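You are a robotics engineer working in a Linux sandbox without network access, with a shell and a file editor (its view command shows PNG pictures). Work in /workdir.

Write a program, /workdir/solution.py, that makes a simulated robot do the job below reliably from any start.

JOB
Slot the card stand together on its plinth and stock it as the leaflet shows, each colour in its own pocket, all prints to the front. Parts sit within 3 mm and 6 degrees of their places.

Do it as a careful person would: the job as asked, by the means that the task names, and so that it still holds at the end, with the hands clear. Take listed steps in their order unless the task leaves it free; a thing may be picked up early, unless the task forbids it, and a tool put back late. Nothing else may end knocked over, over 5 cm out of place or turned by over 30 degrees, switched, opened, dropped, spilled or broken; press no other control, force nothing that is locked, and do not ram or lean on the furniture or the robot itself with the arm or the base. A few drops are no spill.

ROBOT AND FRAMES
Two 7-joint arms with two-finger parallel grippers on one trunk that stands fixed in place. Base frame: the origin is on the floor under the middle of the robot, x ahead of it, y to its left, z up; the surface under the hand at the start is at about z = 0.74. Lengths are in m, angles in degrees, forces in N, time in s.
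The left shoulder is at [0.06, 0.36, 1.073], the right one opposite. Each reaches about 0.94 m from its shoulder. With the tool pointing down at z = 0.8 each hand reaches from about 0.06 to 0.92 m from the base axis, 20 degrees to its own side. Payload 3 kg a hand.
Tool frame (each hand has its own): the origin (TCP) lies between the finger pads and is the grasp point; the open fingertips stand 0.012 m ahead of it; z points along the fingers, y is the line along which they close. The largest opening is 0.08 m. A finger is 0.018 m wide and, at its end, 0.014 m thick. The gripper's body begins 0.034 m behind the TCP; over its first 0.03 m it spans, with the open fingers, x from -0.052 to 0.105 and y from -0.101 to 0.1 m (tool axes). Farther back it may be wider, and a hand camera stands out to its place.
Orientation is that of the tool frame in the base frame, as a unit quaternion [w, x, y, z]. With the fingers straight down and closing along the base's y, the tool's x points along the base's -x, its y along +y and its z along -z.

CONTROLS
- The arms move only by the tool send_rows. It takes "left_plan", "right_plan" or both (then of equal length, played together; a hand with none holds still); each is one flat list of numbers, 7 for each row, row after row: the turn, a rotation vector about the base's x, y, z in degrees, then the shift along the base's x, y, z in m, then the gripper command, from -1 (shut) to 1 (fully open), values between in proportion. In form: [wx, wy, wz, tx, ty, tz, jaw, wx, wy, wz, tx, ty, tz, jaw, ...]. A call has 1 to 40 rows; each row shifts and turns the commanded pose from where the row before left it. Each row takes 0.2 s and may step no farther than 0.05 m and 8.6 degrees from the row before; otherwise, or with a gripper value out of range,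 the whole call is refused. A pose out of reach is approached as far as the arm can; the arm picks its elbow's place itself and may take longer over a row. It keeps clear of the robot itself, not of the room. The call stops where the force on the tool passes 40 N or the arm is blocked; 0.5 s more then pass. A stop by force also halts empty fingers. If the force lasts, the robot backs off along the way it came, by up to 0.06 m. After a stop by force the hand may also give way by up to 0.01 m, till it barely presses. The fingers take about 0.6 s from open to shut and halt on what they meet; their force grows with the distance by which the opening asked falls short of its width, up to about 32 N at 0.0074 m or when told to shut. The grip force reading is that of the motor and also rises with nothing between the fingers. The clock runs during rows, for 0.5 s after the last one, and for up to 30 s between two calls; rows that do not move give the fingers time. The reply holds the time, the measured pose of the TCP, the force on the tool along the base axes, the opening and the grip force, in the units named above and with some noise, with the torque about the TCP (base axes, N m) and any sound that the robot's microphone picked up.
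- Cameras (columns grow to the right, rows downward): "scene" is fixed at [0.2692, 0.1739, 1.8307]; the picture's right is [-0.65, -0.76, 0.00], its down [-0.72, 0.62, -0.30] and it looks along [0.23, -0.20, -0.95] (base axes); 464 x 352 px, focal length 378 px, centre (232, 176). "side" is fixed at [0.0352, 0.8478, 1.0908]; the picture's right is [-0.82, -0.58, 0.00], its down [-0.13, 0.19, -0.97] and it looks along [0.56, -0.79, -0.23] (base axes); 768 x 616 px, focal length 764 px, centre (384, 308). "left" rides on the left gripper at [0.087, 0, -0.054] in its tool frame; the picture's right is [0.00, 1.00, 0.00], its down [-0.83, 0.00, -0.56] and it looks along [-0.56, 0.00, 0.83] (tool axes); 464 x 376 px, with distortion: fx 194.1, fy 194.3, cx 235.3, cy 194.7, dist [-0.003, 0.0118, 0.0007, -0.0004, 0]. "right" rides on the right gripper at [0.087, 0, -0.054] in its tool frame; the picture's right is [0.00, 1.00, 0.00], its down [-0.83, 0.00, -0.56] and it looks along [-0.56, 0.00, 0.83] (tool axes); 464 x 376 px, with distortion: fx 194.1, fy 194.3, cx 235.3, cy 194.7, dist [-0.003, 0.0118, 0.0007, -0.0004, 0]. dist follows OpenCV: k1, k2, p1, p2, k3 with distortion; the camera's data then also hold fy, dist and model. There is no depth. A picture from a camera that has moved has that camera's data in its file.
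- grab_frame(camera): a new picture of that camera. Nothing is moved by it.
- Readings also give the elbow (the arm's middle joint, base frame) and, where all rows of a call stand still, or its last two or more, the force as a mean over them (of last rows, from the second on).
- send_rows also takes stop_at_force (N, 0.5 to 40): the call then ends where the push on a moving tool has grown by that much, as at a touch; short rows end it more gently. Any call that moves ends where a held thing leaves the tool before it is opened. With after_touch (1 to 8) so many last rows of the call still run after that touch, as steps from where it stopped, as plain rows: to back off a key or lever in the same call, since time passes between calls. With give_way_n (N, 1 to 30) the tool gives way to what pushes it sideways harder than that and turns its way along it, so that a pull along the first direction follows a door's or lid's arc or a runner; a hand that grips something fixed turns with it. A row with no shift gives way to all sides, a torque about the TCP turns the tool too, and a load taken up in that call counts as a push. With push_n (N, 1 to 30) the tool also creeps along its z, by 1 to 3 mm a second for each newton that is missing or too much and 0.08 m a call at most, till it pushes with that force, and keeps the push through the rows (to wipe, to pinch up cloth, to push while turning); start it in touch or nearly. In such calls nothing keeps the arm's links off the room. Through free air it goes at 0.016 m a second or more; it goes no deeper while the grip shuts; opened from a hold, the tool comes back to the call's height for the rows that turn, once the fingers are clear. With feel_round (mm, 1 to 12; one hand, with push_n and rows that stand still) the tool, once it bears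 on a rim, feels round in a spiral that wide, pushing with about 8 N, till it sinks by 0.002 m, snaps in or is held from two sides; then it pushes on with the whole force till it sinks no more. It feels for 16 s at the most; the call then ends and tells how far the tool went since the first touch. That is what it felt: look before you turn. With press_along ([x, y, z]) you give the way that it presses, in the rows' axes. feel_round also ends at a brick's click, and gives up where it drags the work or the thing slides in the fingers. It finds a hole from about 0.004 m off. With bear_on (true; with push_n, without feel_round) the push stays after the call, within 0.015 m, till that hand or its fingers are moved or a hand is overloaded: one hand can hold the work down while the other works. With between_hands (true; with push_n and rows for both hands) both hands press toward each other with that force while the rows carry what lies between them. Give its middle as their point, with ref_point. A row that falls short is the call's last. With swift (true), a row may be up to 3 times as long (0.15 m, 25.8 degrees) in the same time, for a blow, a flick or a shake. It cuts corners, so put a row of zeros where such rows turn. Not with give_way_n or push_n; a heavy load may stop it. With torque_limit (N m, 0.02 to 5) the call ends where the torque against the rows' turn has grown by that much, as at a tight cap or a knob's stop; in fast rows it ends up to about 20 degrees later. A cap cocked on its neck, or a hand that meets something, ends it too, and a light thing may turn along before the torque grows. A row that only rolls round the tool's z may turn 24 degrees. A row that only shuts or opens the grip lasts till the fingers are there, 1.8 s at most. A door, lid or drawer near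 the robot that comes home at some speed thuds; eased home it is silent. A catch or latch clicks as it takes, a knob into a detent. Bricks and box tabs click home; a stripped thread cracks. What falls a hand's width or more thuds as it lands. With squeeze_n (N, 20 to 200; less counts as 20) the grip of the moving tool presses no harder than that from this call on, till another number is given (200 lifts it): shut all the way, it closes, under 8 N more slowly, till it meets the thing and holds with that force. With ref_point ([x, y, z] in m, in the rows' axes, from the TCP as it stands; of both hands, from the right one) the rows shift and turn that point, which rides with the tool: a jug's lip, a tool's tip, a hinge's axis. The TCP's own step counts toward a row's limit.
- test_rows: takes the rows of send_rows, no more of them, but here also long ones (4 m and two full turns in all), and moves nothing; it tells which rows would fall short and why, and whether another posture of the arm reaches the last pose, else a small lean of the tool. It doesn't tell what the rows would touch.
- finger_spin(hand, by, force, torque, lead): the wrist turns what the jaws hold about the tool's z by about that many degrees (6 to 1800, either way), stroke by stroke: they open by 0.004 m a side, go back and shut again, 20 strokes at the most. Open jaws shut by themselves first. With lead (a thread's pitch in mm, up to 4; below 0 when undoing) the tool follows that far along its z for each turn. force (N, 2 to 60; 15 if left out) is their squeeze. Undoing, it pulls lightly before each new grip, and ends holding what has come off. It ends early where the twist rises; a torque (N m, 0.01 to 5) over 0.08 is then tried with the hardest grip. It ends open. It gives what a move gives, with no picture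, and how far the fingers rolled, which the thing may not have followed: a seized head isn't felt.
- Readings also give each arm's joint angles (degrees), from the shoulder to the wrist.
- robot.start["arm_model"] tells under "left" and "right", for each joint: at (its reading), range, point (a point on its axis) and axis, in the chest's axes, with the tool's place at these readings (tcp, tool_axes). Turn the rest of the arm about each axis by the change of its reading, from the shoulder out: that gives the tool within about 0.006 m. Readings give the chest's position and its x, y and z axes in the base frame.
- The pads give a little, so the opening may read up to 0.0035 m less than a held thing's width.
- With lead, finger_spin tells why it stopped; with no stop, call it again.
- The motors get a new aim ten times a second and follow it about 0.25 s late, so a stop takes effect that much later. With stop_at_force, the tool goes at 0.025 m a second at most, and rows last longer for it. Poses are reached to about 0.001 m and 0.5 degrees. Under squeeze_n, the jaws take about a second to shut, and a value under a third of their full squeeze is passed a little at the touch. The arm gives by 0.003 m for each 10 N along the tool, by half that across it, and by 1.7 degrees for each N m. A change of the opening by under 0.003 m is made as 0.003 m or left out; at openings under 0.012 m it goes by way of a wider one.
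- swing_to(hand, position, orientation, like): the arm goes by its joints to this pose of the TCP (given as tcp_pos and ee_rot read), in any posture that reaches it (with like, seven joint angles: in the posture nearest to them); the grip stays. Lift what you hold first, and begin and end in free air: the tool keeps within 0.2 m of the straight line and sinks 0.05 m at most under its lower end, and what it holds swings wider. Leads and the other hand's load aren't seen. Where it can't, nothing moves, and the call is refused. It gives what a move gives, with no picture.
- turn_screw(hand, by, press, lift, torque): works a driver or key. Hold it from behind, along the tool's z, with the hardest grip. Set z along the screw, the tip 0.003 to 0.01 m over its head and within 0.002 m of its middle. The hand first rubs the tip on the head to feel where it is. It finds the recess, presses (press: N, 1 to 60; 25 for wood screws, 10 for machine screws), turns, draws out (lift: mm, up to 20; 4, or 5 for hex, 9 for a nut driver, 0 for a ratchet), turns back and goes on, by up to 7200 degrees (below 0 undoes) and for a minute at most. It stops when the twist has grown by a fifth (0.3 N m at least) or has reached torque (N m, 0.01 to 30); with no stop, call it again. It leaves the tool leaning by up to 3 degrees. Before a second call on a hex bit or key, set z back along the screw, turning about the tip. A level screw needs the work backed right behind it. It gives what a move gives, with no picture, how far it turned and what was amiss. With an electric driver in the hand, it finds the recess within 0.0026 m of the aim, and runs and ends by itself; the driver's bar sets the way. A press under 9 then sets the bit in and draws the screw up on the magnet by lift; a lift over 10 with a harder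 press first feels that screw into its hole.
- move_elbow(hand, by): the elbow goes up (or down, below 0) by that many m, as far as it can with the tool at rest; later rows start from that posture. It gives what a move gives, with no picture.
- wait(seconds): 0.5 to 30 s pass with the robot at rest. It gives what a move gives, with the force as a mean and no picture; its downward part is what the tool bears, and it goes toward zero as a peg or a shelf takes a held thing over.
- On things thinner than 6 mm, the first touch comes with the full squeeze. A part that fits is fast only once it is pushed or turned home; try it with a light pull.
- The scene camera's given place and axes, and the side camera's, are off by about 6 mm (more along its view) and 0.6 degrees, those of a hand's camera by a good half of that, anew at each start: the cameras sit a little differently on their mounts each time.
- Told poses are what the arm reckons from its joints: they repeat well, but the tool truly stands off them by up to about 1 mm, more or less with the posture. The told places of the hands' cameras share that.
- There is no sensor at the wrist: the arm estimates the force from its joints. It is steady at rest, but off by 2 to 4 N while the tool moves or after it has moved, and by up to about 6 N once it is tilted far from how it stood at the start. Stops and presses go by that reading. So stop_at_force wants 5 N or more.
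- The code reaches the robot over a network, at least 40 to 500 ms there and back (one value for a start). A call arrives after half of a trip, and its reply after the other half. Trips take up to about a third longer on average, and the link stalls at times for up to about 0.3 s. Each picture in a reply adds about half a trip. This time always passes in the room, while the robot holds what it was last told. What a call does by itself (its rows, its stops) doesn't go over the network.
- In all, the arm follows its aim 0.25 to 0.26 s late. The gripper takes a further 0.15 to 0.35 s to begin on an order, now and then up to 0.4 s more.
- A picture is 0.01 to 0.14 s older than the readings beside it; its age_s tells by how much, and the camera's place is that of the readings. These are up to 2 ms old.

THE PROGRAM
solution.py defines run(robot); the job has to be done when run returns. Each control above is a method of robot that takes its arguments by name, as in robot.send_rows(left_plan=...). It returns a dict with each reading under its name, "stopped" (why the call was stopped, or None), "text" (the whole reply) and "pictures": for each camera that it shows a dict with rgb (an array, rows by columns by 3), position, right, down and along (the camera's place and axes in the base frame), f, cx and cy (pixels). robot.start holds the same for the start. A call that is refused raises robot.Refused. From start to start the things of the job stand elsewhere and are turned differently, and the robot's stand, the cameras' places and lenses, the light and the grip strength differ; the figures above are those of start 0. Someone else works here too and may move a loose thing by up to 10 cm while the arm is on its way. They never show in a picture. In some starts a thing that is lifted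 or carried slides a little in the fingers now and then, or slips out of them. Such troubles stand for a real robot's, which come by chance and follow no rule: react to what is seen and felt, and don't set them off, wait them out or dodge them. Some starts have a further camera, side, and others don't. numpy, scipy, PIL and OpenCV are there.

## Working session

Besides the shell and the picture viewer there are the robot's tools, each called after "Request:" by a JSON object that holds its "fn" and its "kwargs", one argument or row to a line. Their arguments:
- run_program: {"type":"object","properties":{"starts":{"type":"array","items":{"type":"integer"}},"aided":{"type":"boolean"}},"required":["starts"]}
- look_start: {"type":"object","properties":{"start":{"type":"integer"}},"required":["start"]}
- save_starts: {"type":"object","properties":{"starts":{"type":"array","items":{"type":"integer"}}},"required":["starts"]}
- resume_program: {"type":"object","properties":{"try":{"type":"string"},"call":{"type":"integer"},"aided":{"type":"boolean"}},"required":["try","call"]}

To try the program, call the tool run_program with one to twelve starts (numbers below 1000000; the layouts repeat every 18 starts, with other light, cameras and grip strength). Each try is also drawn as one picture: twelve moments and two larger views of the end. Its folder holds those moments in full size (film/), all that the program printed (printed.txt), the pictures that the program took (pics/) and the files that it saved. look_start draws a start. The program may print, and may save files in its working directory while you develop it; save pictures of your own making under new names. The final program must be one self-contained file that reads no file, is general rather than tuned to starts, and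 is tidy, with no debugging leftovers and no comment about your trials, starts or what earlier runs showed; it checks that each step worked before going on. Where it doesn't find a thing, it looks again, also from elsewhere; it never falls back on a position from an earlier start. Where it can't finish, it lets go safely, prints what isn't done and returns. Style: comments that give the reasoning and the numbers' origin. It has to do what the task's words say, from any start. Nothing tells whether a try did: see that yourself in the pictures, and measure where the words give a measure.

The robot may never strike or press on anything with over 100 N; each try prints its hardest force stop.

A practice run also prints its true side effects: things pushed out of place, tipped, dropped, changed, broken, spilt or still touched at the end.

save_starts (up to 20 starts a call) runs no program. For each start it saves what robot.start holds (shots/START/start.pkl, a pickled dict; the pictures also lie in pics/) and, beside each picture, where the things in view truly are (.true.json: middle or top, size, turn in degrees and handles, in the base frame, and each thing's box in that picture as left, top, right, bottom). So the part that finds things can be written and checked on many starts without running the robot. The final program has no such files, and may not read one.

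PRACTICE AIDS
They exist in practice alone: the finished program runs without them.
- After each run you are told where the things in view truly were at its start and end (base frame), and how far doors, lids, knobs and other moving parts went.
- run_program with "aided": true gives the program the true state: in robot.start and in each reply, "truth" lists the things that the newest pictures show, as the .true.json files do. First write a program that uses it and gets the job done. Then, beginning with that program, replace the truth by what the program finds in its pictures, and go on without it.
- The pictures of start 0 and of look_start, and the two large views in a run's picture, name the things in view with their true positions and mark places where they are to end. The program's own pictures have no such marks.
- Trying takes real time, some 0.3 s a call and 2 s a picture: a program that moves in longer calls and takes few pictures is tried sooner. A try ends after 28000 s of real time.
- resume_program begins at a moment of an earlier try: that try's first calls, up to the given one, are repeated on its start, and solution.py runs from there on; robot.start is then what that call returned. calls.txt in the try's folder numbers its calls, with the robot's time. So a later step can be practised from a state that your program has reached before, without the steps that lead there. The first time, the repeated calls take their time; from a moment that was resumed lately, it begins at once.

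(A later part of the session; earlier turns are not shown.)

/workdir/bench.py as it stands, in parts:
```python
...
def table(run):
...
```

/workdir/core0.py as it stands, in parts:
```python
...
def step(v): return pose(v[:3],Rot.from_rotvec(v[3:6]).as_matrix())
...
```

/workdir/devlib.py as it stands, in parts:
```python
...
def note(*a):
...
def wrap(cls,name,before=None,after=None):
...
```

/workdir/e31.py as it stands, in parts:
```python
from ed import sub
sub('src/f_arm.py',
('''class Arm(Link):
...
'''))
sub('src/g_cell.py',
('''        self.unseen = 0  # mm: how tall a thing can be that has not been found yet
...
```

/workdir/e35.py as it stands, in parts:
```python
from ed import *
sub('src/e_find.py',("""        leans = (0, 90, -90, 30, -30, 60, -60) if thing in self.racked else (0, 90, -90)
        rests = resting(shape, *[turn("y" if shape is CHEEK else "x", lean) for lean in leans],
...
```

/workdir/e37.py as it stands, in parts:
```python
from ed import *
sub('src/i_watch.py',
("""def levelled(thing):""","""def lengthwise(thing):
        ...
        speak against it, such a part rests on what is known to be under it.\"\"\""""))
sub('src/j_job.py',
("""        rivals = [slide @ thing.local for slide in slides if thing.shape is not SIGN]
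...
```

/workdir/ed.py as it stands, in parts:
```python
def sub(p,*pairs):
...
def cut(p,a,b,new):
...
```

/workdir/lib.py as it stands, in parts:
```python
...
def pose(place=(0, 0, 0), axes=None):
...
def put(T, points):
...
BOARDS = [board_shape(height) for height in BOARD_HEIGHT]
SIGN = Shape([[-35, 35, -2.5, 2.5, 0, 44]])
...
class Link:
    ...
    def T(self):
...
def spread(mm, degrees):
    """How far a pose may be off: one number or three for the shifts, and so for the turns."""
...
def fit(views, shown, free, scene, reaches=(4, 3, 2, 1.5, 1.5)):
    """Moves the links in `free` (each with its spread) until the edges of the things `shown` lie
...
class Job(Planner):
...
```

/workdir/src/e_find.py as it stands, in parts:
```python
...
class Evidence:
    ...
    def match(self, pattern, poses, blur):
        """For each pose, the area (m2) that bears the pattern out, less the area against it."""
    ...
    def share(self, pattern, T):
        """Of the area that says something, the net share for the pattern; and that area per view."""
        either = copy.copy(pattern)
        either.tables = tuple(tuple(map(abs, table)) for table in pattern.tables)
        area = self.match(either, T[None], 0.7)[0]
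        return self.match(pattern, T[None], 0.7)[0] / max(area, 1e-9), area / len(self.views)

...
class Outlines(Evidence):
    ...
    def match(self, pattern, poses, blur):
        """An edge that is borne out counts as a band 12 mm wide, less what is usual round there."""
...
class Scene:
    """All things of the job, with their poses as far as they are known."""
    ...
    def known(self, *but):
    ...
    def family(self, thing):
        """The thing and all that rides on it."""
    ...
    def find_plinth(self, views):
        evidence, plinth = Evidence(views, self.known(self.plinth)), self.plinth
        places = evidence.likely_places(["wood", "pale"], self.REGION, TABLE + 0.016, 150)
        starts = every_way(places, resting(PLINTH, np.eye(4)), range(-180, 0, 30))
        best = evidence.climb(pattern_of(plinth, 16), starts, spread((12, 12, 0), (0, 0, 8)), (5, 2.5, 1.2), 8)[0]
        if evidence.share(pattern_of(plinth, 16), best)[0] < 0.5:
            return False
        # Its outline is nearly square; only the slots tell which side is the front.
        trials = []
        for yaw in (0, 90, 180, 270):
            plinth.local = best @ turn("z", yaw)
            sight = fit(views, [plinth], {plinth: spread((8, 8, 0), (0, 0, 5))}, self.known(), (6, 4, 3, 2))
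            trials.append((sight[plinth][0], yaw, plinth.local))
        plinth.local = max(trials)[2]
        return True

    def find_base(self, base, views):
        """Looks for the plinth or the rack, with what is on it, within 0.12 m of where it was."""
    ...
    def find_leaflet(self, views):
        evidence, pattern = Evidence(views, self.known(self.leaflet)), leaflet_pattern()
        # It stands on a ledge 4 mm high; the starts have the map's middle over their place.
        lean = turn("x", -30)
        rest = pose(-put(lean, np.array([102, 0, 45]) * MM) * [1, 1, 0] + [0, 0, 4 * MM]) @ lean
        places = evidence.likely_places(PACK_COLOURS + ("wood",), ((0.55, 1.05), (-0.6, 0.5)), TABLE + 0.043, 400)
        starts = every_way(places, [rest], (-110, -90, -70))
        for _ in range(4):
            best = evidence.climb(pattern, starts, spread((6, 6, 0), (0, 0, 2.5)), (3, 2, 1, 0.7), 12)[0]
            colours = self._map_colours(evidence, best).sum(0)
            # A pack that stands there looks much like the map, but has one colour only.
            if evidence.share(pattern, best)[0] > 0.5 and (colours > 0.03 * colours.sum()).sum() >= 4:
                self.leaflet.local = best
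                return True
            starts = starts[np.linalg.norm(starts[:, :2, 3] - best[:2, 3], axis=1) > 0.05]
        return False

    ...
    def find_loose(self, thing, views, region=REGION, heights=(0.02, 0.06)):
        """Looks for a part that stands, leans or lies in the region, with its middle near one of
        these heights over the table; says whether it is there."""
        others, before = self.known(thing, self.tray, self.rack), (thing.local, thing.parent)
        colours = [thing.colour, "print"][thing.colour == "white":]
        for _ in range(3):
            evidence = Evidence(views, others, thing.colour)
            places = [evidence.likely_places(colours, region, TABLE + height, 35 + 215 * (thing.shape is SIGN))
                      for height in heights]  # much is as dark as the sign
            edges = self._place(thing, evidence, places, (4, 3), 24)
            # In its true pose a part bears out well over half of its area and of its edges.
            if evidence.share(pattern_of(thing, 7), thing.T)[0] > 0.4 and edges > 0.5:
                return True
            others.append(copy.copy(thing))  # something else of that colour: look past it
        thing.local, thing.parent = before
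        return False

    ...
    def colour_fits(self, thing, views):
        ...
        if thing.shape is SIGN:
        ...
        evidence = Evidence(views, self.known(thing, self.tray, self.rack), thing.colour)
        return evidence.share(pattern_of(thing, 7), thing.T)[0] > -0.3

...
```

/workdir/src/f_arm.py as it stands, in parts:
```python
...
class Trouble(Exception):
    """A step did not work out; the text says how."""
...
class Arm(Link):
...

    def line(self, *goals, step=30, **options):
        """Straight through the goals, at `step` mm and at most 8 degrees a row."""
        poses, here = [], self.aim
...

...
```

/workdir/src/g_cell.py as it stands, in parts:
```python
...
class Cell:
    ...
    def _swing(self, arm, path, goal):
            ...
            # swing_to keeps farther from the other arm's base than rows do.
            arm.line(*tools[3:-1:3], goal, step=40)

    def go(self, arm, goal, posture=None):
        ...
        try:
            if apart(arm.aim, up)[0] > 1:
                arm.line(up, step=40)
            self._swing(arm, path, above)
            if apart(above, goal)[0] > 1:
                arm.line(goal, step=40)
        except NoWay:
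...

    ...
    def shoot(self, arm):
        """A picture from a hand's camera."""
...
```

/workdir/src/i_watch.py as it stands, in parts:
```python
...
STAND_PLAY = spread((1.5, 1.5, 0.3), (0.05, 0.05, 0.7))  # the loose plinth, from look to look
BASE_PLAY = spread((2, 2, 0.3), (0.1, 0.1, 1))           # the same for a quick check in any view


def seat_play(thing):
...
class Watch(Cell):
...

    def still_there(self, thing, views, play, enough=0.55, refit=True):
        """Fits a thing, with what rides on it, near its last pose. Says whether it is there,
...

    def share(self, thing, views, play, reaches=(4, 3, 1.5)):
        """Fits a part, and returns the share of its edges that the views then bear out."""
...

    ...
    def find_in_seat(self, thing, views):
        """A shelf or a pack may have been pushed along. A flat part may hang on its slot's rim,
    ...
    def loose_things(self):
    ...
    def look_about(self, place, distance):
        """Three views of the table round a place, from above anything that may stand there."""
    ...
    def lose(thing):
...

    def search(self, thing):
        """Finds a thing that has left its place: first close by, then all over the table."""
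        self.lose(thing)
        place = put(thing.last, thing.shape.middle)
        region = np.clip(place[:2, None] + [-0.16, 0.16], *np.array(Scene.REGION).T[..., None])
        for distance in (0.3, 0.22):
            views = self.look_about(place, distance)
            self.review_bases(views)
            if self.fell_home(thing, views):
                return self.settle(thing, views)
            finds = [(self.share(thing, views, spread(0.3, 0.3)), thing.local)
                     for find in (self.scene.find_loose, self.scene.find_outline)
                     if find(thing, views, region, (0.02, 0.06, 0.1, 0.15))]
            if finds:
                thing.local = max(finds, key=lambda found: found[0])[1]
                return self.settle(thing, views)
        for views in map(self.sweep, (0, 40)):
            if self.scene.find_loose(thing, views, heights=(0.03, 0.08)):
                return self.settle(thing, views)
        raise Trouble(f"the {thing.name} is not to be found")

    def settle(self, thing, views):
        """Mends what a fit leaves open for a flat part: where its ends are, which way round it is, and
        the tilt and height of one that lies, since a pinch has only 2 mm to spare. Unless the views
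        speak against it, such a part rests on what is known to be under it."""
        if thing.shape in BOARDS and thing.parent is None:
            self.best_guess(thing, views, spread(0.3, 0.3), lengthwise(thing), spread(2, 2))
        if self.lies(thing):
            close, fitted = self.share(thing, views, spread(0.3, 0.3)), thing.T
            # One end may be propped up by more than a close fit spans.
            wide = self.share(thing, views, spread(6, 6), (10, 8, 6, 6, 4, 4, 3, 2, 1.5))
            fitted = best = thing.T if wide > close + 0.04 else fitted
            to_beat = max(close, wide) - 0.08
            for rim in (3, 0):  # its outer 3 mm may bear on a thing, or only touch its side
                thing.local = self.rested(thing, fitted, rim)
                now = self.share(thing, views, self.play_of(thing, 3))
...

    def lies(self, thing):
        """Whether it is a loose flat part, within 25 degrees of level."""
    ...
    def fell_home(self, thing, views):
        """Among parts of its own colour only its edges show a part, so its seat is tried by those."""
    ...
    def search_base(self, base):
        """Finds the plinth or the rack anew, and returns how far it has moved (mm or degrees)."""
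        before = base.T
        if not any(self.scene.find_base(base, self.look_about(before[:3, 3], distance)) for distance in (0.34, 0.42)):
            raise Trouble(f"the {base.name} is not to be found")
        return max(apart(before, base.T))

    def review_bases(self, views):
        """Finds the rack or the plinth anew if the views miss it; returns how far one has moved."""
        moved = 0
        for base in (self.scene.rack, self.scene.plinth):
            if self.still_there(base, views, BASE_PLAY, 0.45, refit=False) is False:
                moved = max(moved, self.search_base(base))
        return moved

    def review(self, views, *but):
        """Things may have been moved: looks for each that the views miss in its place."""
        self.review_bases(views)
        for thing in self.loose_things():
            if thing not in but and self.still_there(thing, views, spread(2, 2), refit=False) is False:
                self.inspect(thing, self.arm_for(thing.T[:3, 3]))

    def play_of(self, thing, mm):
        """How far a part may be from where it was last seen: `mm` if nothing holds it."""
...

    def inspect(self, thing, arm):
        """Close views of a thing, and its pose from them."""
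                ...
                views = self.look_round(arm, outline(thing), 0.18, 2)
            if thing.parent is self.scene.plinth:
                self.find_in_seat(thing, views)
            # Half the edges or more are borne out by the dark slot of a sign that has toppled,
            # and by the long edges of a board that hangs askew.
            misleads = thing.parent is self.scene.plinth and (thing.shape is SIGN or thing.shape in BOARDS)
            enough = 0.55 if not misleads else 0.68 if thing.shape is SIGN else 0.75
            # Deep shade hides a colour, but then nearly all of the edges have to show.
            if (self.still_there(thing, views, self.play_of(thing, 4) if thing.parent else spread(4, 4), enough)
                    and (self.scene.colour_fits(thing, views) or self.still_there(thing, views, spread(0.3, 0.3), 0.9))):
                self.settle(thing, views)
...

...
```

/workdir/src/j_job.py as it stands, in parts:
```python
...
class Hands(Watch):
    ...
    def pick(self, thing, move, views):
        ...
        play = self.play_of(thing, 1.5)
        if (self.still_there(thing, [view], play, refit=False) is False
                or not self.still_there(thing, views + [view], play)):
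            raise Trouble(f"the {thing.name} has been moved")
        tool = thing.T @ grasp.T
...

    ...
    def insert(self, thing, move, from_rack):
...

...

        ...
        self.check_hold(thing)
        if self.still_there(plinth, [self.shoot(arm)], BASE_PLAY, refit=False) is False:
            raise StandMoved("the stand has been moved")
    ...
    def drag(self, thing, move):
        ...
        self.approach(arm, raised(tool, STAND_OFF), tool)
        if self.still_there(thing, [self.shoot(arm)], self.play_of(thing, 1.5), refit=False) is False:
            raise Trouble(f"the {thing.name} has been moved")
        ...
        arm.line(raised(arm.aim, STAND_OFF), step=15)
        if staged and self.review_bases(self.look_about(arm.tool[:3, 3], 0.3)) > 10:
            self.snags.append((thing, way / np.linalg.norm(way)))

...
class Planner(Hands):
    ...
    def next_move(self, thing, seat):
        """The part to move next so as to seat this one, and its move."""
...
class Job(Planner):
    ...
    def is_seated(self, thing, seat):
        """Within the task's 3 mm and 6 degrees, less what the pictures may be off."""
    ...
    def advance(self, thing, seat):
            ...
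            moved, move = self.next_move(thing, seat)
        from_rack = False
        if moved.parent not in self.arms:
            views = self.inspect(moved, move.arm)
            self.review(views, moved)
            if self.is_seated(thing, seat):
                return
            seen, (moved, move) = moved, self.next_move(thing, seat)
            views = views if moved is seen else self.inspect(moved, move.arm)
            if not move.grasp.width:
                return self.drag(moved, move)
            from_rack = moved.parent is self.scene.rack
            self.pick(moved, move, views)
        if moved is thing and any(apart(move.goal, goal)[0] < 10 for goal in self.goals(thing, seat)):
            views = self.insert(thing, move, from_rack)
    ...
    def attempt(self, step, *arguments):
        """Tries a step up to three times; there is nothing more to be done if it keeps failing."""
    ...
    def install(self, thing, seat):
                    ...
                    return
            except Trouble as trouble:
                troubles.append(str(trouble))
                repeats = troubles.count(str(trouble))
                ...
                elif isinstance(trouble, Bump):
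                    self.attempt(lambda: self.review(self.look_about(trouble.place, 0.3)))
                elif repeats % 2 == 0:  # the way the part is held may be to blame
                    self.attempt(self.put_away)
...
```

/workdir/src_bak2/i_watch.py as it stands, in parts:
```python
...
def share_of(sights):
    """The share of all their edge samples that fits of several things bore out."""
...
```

View /workdir/v/a.png

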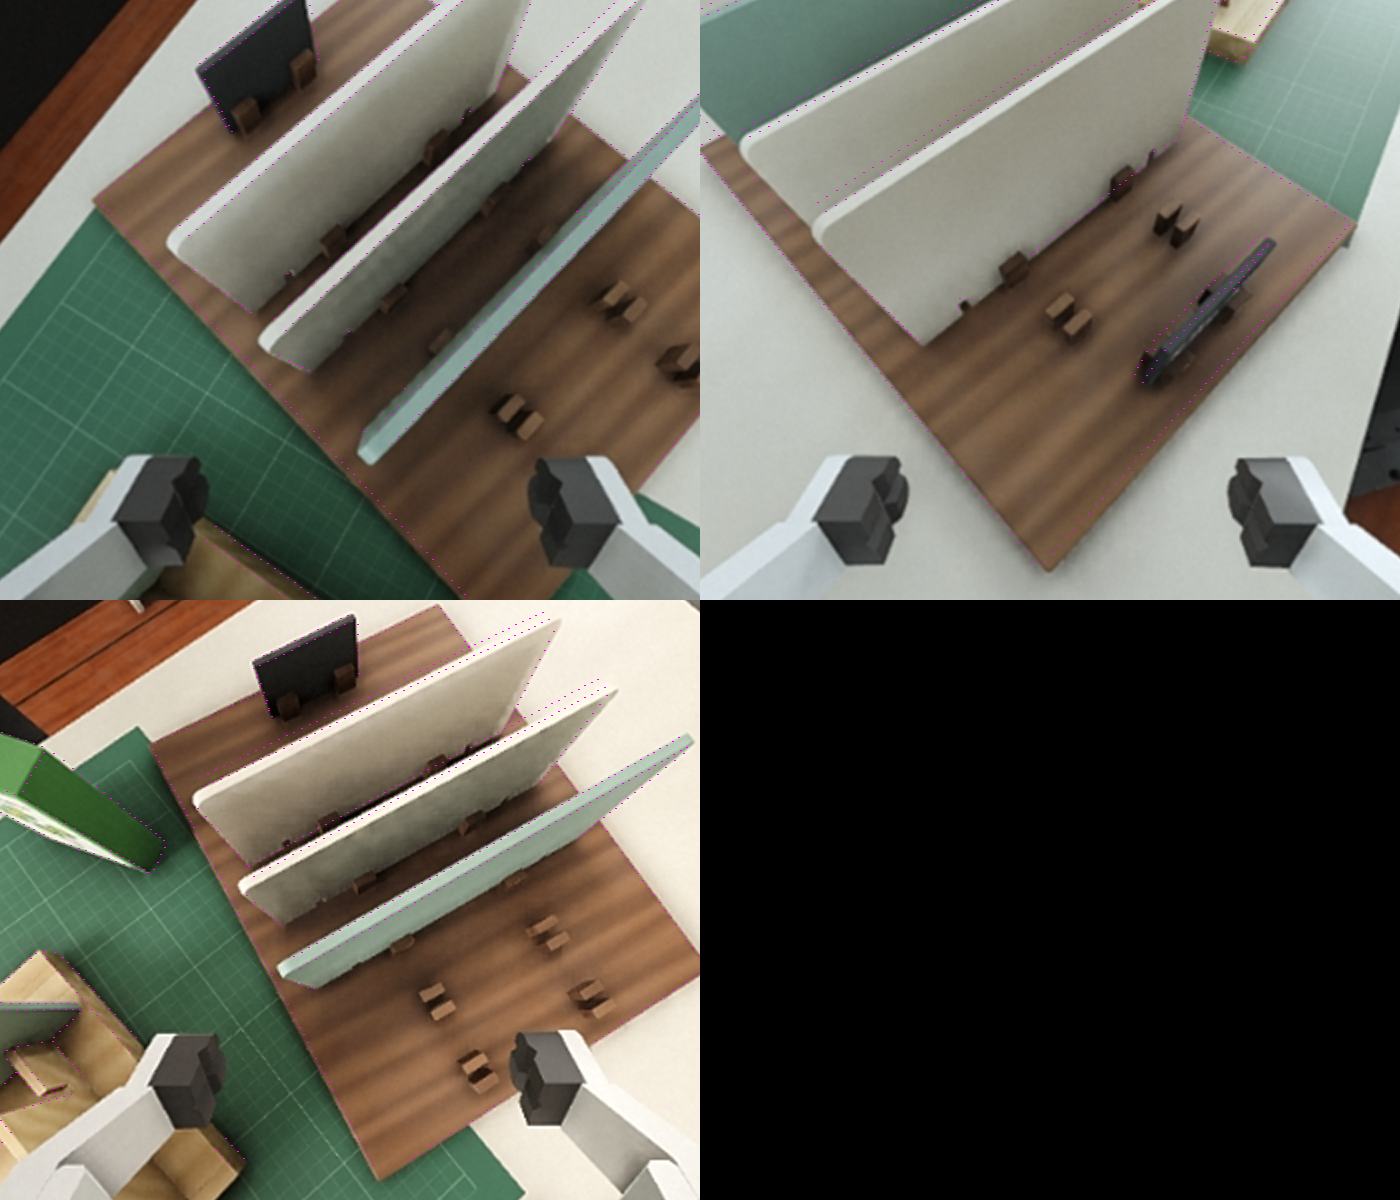

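```bash
cd /workdir
cat > e38.py <<'E'
from ed import *
sub('src/e_find.py',
('''        """Of the area that says something, the net share for the pattern; and that area per view."""''',
 '''        """Of the area that says something, the net share for the pattern. Under 1 cm2 a view says
        little: that much is shadow round a part on ground of its own colour."""'''),
('''        area = self.match(either, T[None], 0.7)[0]
        return self.match(pattern, T[None], 0.7)[0] / max(area, 1e-9), area / len(self.views)''',
 '''        area = max(self.match(either, T[None], 0.7)[0], 1e-4 * len(self.views))
        return self.match(pattern, T[None], 0.7)[0] / area'''),
('best)[0] < 0.5','best) < 0.5'),('best)[0] > 0.5','best) > 0.5'),('thing.T)[0] > 0.4','thing.T) > 0.4'),('thing.T)[0] > -0.3','thing.T) > -0.3'))
sub('src/f_arm.py',
('''    def line(self, *goals, step=30, **options):
        """Straight through the goals, at `step` mm and at most 8 degrees a row."""''',
 '''    def line(self, *goals, step=12, **options):
        """Straight through the goals, at `step` mm and at most 8 degrees a row. Before a stop takes
        effect, the force on something rigid rises past 40 N by about 2 N for each mm of the step."""'''))
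sub('src/g_cell.py',
('''            arm.line(*tools[3:-1:3], goal, step=40)''','''            arm.line(*tools[3:-1:3], goal, step=20)'''),
('''                arm.line(up, step=40)''','''                arm.line(up, step=25)'''),
('''                arm.line(goal, step=40)''','''                arm.line(goal)'''))
cut('src/i_watch.py','    def still_there(','    def share(','''    def still_there(self, thing, views, play, enough=0.55):
        """Fits a thing, with what rides on it, near its last pose. Says whether it is there;
        otherwise, or if the views show too little of it to tell, it keeps that pose."""
        before = thing.local
        share, count = self.sighting(thing, views, play)
        there = count >= FEW and share > enough
        if not there:
            thing.local = before
        return there

    def missed(self, thing, views, play, enough=0.45):
        """Whether the views show a thing's place, but not the thing. One that has left its place
        still bears out a quarter to a third of its edges by chance."""
        before = thing.local
        share, count = self.sighting(thing, views, play)
        thing.local = before
        return count >= FEW and share < enough

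    def sighting(self, thing, views, play):
        sights = fit(views, self.scene.family(thing), {thing: play}, self.scene.known()).values()
        return share_of(sights), sum(count for _, count in sights)

''')
sub('src/i_watch.py',
('''BASE_PLAY = spread((2, 2, 0.3), (0.1, 0.1, 1))           # the same for a quick check in any view
''','''BASE_PLAY = spread((2, 2, 0.3), (0.1, 0.1, 1))           # the same for a quick check in any view
FEW = 25  # edge samples; fewer tell nothing
'''))
cut('src/i_watch.py','    def search(self, thing):','    def settle(','''    def search(self, thing):
        """Finds a thing that has left its place: first close by, then all over the table."""
        self.lose(thing)
        if self.search_near(thing, put(thing.last, thing.shape.middle)):
            return
        for views in map(self.sweep, (0, 40)):
            # From afar, the room beyond the table can pass for a part; close views have to agree.
            if self.scene.find_loose(thing, views, heights=(0.03, 0.08)):
                place, thing.local = put(thing.T, thing.shape.middle), None
                if self.search_near(thing, place):
                    return
        raise Trouble(f"the {thing.name} is not to be found")

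    def search_near(self, thing, place):
        region = np.clip(place[:2, None] + [-0.16, 0.16], *np.array(Scene.REGION).T[..., None])
        for distance in (0.3, 0.22):
            views = self.look_about(place, distance)
            self.review_bases(views)
            if not self.fell_home(thing, views):
                finds = [(self.share(thing, views, spread(0.3, 0.3)), thing.local)
                         for find in (self.scene.find_loose, self.scene.find_outline)
                         if find(thing, views, region, (0.02, 0.06, 0.1, 0.15))]
                thing.local = max(finds, key=lambda found: found[0], default=(0, None))[1]
            if thing.local is not None:
                self.settle(thing, views)
                return True
        return False

''')
sub('src/i_watch.py',
('''            fitted = best = thing.T if wide > close + 0.04 else fitted
            to_beat = max(close, wide) - 0.08
            for rim in (3, 0):  # its outer 3 mm may bear on a thing, or only touch its side
''','''            thing.local = fitted = best = thing.T if wide > close + 0.04 else fitted
            to_beat = max(close, wide) - 0.08
            for rim in (3, 0) if self.lies(thing) else ():  # its outer 3 mm may bear on a thing, or only touch it
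'''),
('''        """Finds the rack or the plinth anew if the views miss it; returns how far one has moved."""
        moved = 0
        for base in (self.scene.rack, self.scene.plinth):
            if self.still_there(base, views, BASE_PLAY, 0.45, refit=False) is False:
                moved = max(moved, self.search_base(base))
        return moved
''','''        """Finds the rack or the plinth anew if the views miss it; returns how far one has moved.
        Moved by a few mm, they still bear out 0.6 of their edges, as so many run side by side."""
        moved = 0
        for base in (self.scene.rack, self.scene.plinth):
            if self.missed(base, views, BASE_PLAY, 0.68):
                moved = max(moved, self.search_base(base))
        return moved
'''),
('''        """Finds the plinth or the rack anew, and returns how far it has moved (mm or degrees)."""
        before = base.T
        if not any(self.scene.find_base(base, self.look_about(before[:3, 3], distance)) for distance in (0.34, 0.42)):
            raise Trouble(f"the {base.name} is not to be found")
''','''        """Finds the plinth or the rack anew, and returns how far it has moved (mm or degrees).
        If no place is any better, it is the parts on it that are amiss, and it keeps its pose."""
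        before = base.T
        for distance in (0.34, 0.42):
            if self.scene.find_base(base, self.look_about(before[:3, 3], distance)):
                break
'''),
('''        self.review_bases(views)
        for thing in self.loose_things():
            if thing not in but and self.still_there(thing, views, spread(2, 2), refit=False) is False:
''','''        for thing in self.loose_things():
            if thing not in but and self.missed(thing, views, spread(2, 2)):
'''),
('''            if thing.parent is self.scene.plinth:
                self.find_in_seat(thing, views)
''','''            self.review_bases(views)
            if thing.parent is self.scene.plinth:
                self.find_in_seat(thing, views)
'''),
('''            # Half the edges or more are borne out by the dark slot of a sign that has toppled,
            # and by the long edges of a board that hangs askew.
            misleads = thing.parent is self.scene.plinth and (thing.shape is SIGN or thing.shape in BOARDS)
            enough = 0.55 if not misleads else 0.68 if thing.shape is SIGN else 0.75
''',''),
('''            if (self.still_there(thing, views, self.play_of(thing, 4) if thing.parent else spread(4, 4), enough)
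''','''            if (self.still_there(thing, views, self.play_of(thing, 4) if thing.parent else spread(4, 4), self.enough(thing))
'''),
('''    def inspect(self, thing, arm):''','''    def enough(self, thing):
        """The share of a part's edges that has to show. Half of them or more are borne out by the dark
        slot of a sign that has toppled, and by the long edges of a board that hangs askew in the stand.
        In the rack, the top of a white board is lost against the table."""
        if thing.parent is self.scene.plinth and (thing.shape is SIGN or thing.shape in BOARDS):
            return 0.68 if thing.shape is SIGN else 0.75
        return 0.45 if thing.parent is self.scene.rack and thing.colour == "white" else 0.55

    def inspect(self, thing, arm):'''),
)
sub('src/j_job.py',
('''        if (self.still_there(thing, [view], play, refit=False) is False
                or not self.still_there(thing, views + [view], play)):
''','''        if self.missed(thing, [view], play) or not self.still_there(thing, views + [view], play, min(self.enough(thing), 0.55)):
'''),
('''        if self.still_there(plinth, [self.shoot(arm)], BASE_PLAY, refit=False) is False:''','''        if self.missed(plinth, [self.shoot(arm)], BASE_PLAY):'''),
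('''        if self.still_there(thing, [self.shoot(arm)], self.play_of(thing, 1.5), refit=False) is False:''','''        if self.missed(thing, [self.shoot(arm)], self.play_of(thing, 1.5)):'''),
('0.3)) > 10:','0.3)) > 5:'),
('''        from_rack = False
        if moved.parent not in self.arms:
            views = self.inspect(moved, move.arm)
            self.review(views, moved)
            if self.is_seated(thing, seat):
                return
            seen, (moved, move) = moved, self.next_move(thing, seat)
            views = views if moved is seen else self.inspect(moved, move.arm)
            if not move.grasp.width:
                return self.drag(moved, move)
            from_rack = moved.parent is self.scene.rack
            self.pick(moved, move, views)
''','''        seen = {}
        while moved not in seen and moved.parent not in self.arms:  # each look may change the plan
            seen[moved] = self.inspect(moved, move.arm)
            self.review(seen[moved], moved)
            if self.is_seated(thing, seat):
                return
            moved, move = self.next_move(thing, seat)
        from_rack = moved.parent is self.scene.rack
        if not move.grasp.width:
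            return self.drag(moved, move)
        if moved.parent not in self.arms:
            self.pick(moved, move, seen[moved])
'''),
('''                    self.attempt(lambda: self.review(self.look_about(trouble.place, 0.3)))
''','''                    self.attempt(self.review_round, trouble.place)
'''),
('''    except Trouble as trouble:
        print(f"Stopped''','''    except Exception as trouble:  # whatever it was, the hands have to let go safely
        print(f"Stopped'''),
)
sub('src/i_watch.py',('''    def play_of(''','''    def review_round(self, place):
        views = self.look_about(place, 0.3)
        self.review_bases(views)
        self.review(views)

    def play_of('''))
E
python e38.py && grep -n "refit\|is False" src/*.py; grep -n "line(" src/*.py | grep -v "step=" | grep -v outline | cut -c1-150; cat x11.py | head -60; cat smoke.py
```

```text
src/g_cell.py:152:                arm.line(goal)
src/j_job.py:40:        arm.line(back(tool, 40))
src/j_job.py:58:            arm.line(back(arm.aim, max((inv(tool) @ arm.aim)[2, 3] / MM - deeper, 0.5)))
src/j_job.py:138:        arm.line(raised(spot, 20))
src/j_job.py:143:        arm.line(raised(arm.aim, 8))
src/j_job.py:194:        arm.line(tool)
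src/j_job.py:205:            arm.line(raised(arm.aim, 4), raised(spot, 4), raised(spot, 2))
src/j_job.py:233:        arm.line(tool(clear + 15))
src/j_job.py:240:            arm.line(tool(clear + 10, -1.5))
src/j_job.py:242:                arm.line(raised(arm.aim, 6))
src/j_job.py:245:            arm.line(tool(height()), tool(height() - 1.5))
src/j_job.py:288:        arm.line(raised(arm.aim, 5), raised(tool, 5))
src/j_job.py:299:        arm.line(raised(tool, 12))
src/j_job.py:331:        arm.line(tool(30))
# dev only: lets go of chosen parts in mid-air, to practise the recovery
_run=run
import json
CFG=json.load(open('/workdir/drop.json'))
_ap=Hands.approach; TODO={}
def ap(s,arm,before,tool):
    t=s.load(arm)
    if t is not None and TODO.get(t.name):
        mode=TODO[t.name].pop(0)
        if mode=='away':
            note('FORCED put_away',t.name); s.put_away(); raise Trouble('forced put away')
        u=RNG.random()**CFG.get('power',1.5); g=between(arm.aim,before,u); g[2,3]=max(arm.aim[2,3]+RNG.uniform(.03,.1),before[2,3])
        g=g@turn('x',RNG.normal()*7)@turn('y',RNG.normal()*7)
        for up in (0,30,60):
            try: s.travel(arm,raised(g,up)); break
            except NoWay: pass
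        note('FORCED drop',t.name,round(u,2),arm.tool[:3,3]); arm.jaws(min(arm.gap+12,80)); arm.jaws(0)
        raise Trouble('the held thing left the tool')
    return _ap(s,arm,before,tool)
Hands.approach=ap
def run(robot):
    global RNG
    t0=time.time(); RNG=np.random.default_rng(int(abs(robot.start['left_tcp_pos'][1]*1e4))+int(robot.start['pictures']['left']['rgb'].sum())+CFG['seed'])
    for names,n,mode in CFG['drops']:
        for k in RNG.permutation(names)[:n]: TODO.setdefault(str(k),[]).append(mode)
    note('PLAN',TODO)
    if CFG.get('pitch'):
        global pinches_for
        pf=pinches_for; want=RNG.choice([14,26])
        def pinches_for(shape): return [g._replace(cost=g.cost+(0 if abs(g.cost-5-want/15)<.01 else 2.5)) if g.spare else g for g in pf(shape)]
    if CFG.get('drag'):
        ub=Planner.unblock; dragged=set(); ez=Planner.ease
        def unblock(s,t,plan,depth=2):
            if t in s.scene.racked and t.name not in dragged:
                Planner.ease=lambda s,t,P,o: ez(s,t,P,o)+(np.linalg.norm(P[:,:3,3]-P[0,:3,3],axis=1)>.035)*3
                m=s.dragging(t); Planner.ease=ez
                if m: return t,m
            return ub(s,t,plan,depth)
        Planner.unblock=unblock; wrap(Hands,'drag',before=lambda s,t,m:dragged.add(t.name))
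    st=Job.steps
    def steps(s):
        for x in st(s):
            if CFG['until'] and CFG['until'] in x[0].name: note('FINISHED'); raise Trouble('the test is over')
            yield x
    Job.steps=steps
    try: _run(Rb(robot))
    except Exception as e: note(traceback.format_exc()); print('EXC',repr(e)[:100])
    note('END',time.time()-t0)
# kinematic dry run: ideal robot, ideal sight; exercises travel, planner and the job's control flow
from offd import *
import sys,time
OUT=[]; L.note=lambda *a:OUT.append(' '.join(map(str,a))); L.snap=lambda *a:None
class Dry:
    class Refused(Exception): pass
    def __init__(s,n): s.start=load(n); s.n=0
    def st(s,a,T,q):
        x,y,z,w=Rotation.from_matrix(T[:3,:3]).as_quat(); h=a.name; s.n+=1
        return {h+'_tcp_pos':T[:3,3],h+'_ee_rot':[w,x,y,z],h+'_joint angles':q/DEG,h+'_finger_gap':max(a.opening,a.grasp.width if a.opening==0 else 0)*MM,'stopped':None}
    def send_rows(s,left_plan=None,right_plan=None,**k):
        touch=0; a=s.J.left if left_plan else s.J.right; T=a.aim
        q,re=a.model.solve(T,a.joints); r=s.st(a,T,q[0]); a.aim=T
        if touch: r['stopped']='as much as was asked'
        if re[0]<0: r['out of reach']=1; OUT.append('OUT OF REACH')
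        return r
    def swing_to(s,hand,position,orientation,like):
        a=getattr(s.J,hand); w,x,y,z=orientation
        return s.st(a,pose(position,Rotation.from_quat([x,y,z,w]).as_matrix()),np.array(like)*DEG)
Hands.lower=staticmethod(lambda arm,tool:arm.line(tool) or True)
class V0:
    def __init__(s,arm): s.eye=put(arm.tool,CAMERA[:3,3]); s.stand=Link(np.eye(4))
L.fit=lambda views,shown,free,scene,reaches=0:{t:(1,100) for t in shown}
Cell.shoot=lambda s,arm:V0(arm); Scene.read_print=lambda s,p,V:setattr(p,'read',p.read or p.T[2,1]<.5); Scene.colour_fits=lambda *a:True; Scene.orient=lambda *a:None
for n in eval(sys.argv[1]) if len(sys.argv)>1 else [0]:
    R=Dry(n); J=R.J=Job(R); S=J.scene; t0=time.time(); OUT.clear(); P=pickle.load(open(f'/workdir/data/s{n}.pkl','rb'))
    try:
        J.unseen=270; J.sweep(0)
        for t in S.things: t.local=P.get(t.name)
        for t in S.racked: t.attach(S.rack)
        for p in S.packs:
            if p.T[2,2]<-.9: p.local=p.local@turn('y',180)
        J.unseen=0; J.stock=[S.packs[i] for i in (0,2,4,1,3,5)]
        for st in J.steps(): J.install(*st); J.done.append(st)
        J.check_stand(); assert not J.unseated(); J.stand_clear()
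        res='ok'
    except Trouble as e: res='FAIL '+str(e)
    print(n,res,R.n,'calls',[o.split()[1] for o in OUT if 'SETDOWN' in o],[o[8:60] for o in OUT if 'TROUBLE' in o or 'OUT OF' in o][:4],round(time.time()-t0),flush=True)
    open(f'/workdir/v/smoke{n}.txt','w').write('\n'.join(OUT))
```

```bash
cd /workdir && cat >> devlib.py <<'E'
_build=Job.build
def build(s):
    try: _build(s)
    except Trouble: raise
    except Exception: note(traceback.format_exc()); raise
Job.build=build
wrap(Watch,'missed',after=lambda s,r,t,*a:r and note('  MISSED',t.name))
E
python build.py x4.py && python smoke.py "[0]" && python t119.py 059_start143:82 && cat slips.py ev.sh sl.sh chk.py | head -60
```

```text
0 ok 399 calls [] [] 99
059_start143:82 fl False False 3
059_start143:82 fo True (array([462., -39., 758.]), array([ 1.  ,  0.01, -0.  ]), np.float64(0.95)) 7
 next cheek 1 left 47.1 [14. 44. 80.] [0.3  0.16 0.75]
import glob,re,sys
for d in sorted(sum((glob.glob(f'runs/{p}_start*') for p in sys.argv[1:]),[])):
    Ls=open(d+'/log.txt').read().split('\n'); part=None
    for i,l in enumerate(Ls):
        m=re.search(r'  pick (.*?) (left|right)',l)
        if m: part=m.group(1); i0=i
        if 'TROUBLE' in l and ('left the tool' in l or 'slipped' in l):
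            calls=[x for x in Ls[i0:i] if ' send_ ' in x or ' swing ' in x]
            g=max(k for k,x in enumerate(calls) if 'squeeze' in x)
            t0=float(re.search(r' t ([\d.]+)',calls[g]).group(1)); t1=float(re.search(r' t ([\d.]+)',calls[-1]).group(1))
            pos=re.search(r't [\d.]+ (\[.*?\])',calls[-1]).group(1)
            f=next((x for x in Ls[i:i+60] if 'FIND' in x or 'ADVANCE' in x and x!=Ls[i+2] and 0),'')
            f=re.sub(r'array|\(|\)|\s+',' ',f)
            print(d[5:],part,'call+%d'%(len(calls)-1-g),'%.0fs'%(t1-t0),calls[-1].split()[1],pos,'|',re.sub(r'\s+',' ',f)[:110])
# ev.sh RUN [from] [to] [width]: events
awk -v a=${2:-0} -v b=${3:-99999} '{n=substr($1,2)+0} /^\[/&&n>=a&&n<=b' runs/$1*/log.txt | grep -E "FORCED|TROUBLE|SETDOWN| pick |DRAG|HANDOVER|FIND|TAPS|NOWATCH|SEARCH base|BASE MOVED|RIVAL" | sed -E 's/ +/ /g; s/\(array\(//; s/\), array\(/ /; s/\)\)//; s/ dir .*lean/ lean/; s/TROUBLE in/!!/; s/([0-9]{3})\.[0-9]*/\1/g; s/\[ /[/g' | cut -c1-${4:-100}
sl () 
{ 
    awk -v a=$2 -v b=$3 '{n=substr($1,2)+0} n>=a&&n<=b' runs/$1/log.txt | sed -E "s/ eye .*//; s/stopped.*/STOP/; s/\{.*\} t [0-9.]+//; s/ +/ /g" | cut -c1-${4:-130}
}
# chk.py RUN 'start: plinth x y yaw  pink x y  yellow ... green' lines on stdin (mm) -> true vs measured pack errors
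import sys,re,numpy as np
E=[]
for line in sys.stdin:
    n,*v=line.split(); v=np.array(v,float); p=v[:2]; P=v[3:].reshape(-1,2); a=np.radians(v[2]); R=np.array([[np.cos(a),-np.sin(a)],[np.sin(a),np.cos(a)]])
    e=(P-p)@R-np.array([[-44,-25],[44,-25],[-44,11],[44,11],[-44,47]])
    log=open(f'runs/{sys.argv[1]}_start{n}/log.txt').read(); out=[]
    for c,t in zip(('pink','yellow','blue','red','green'),e):
        m=np.array(re.findall(f'REL {c} pack \\[([^]]*)\\]',log)[-1].split(),float)[:2]; out.append('%4.1f,%4.1f(%4.1f,%4.1f)'%(*t,*m)); E.append([*t,*m])
    print(n,' '.join(out))
E=np.array(E); print('true sd',E[:,:2].std(0).round(2),'mean',E[:,:2].mean(0).round(2),'meas-true sd',(E[:,2:]-E[:,:2]).std(0).round(2),(E[:,2:]-E[:,:2]).mean(0).round(2))
```

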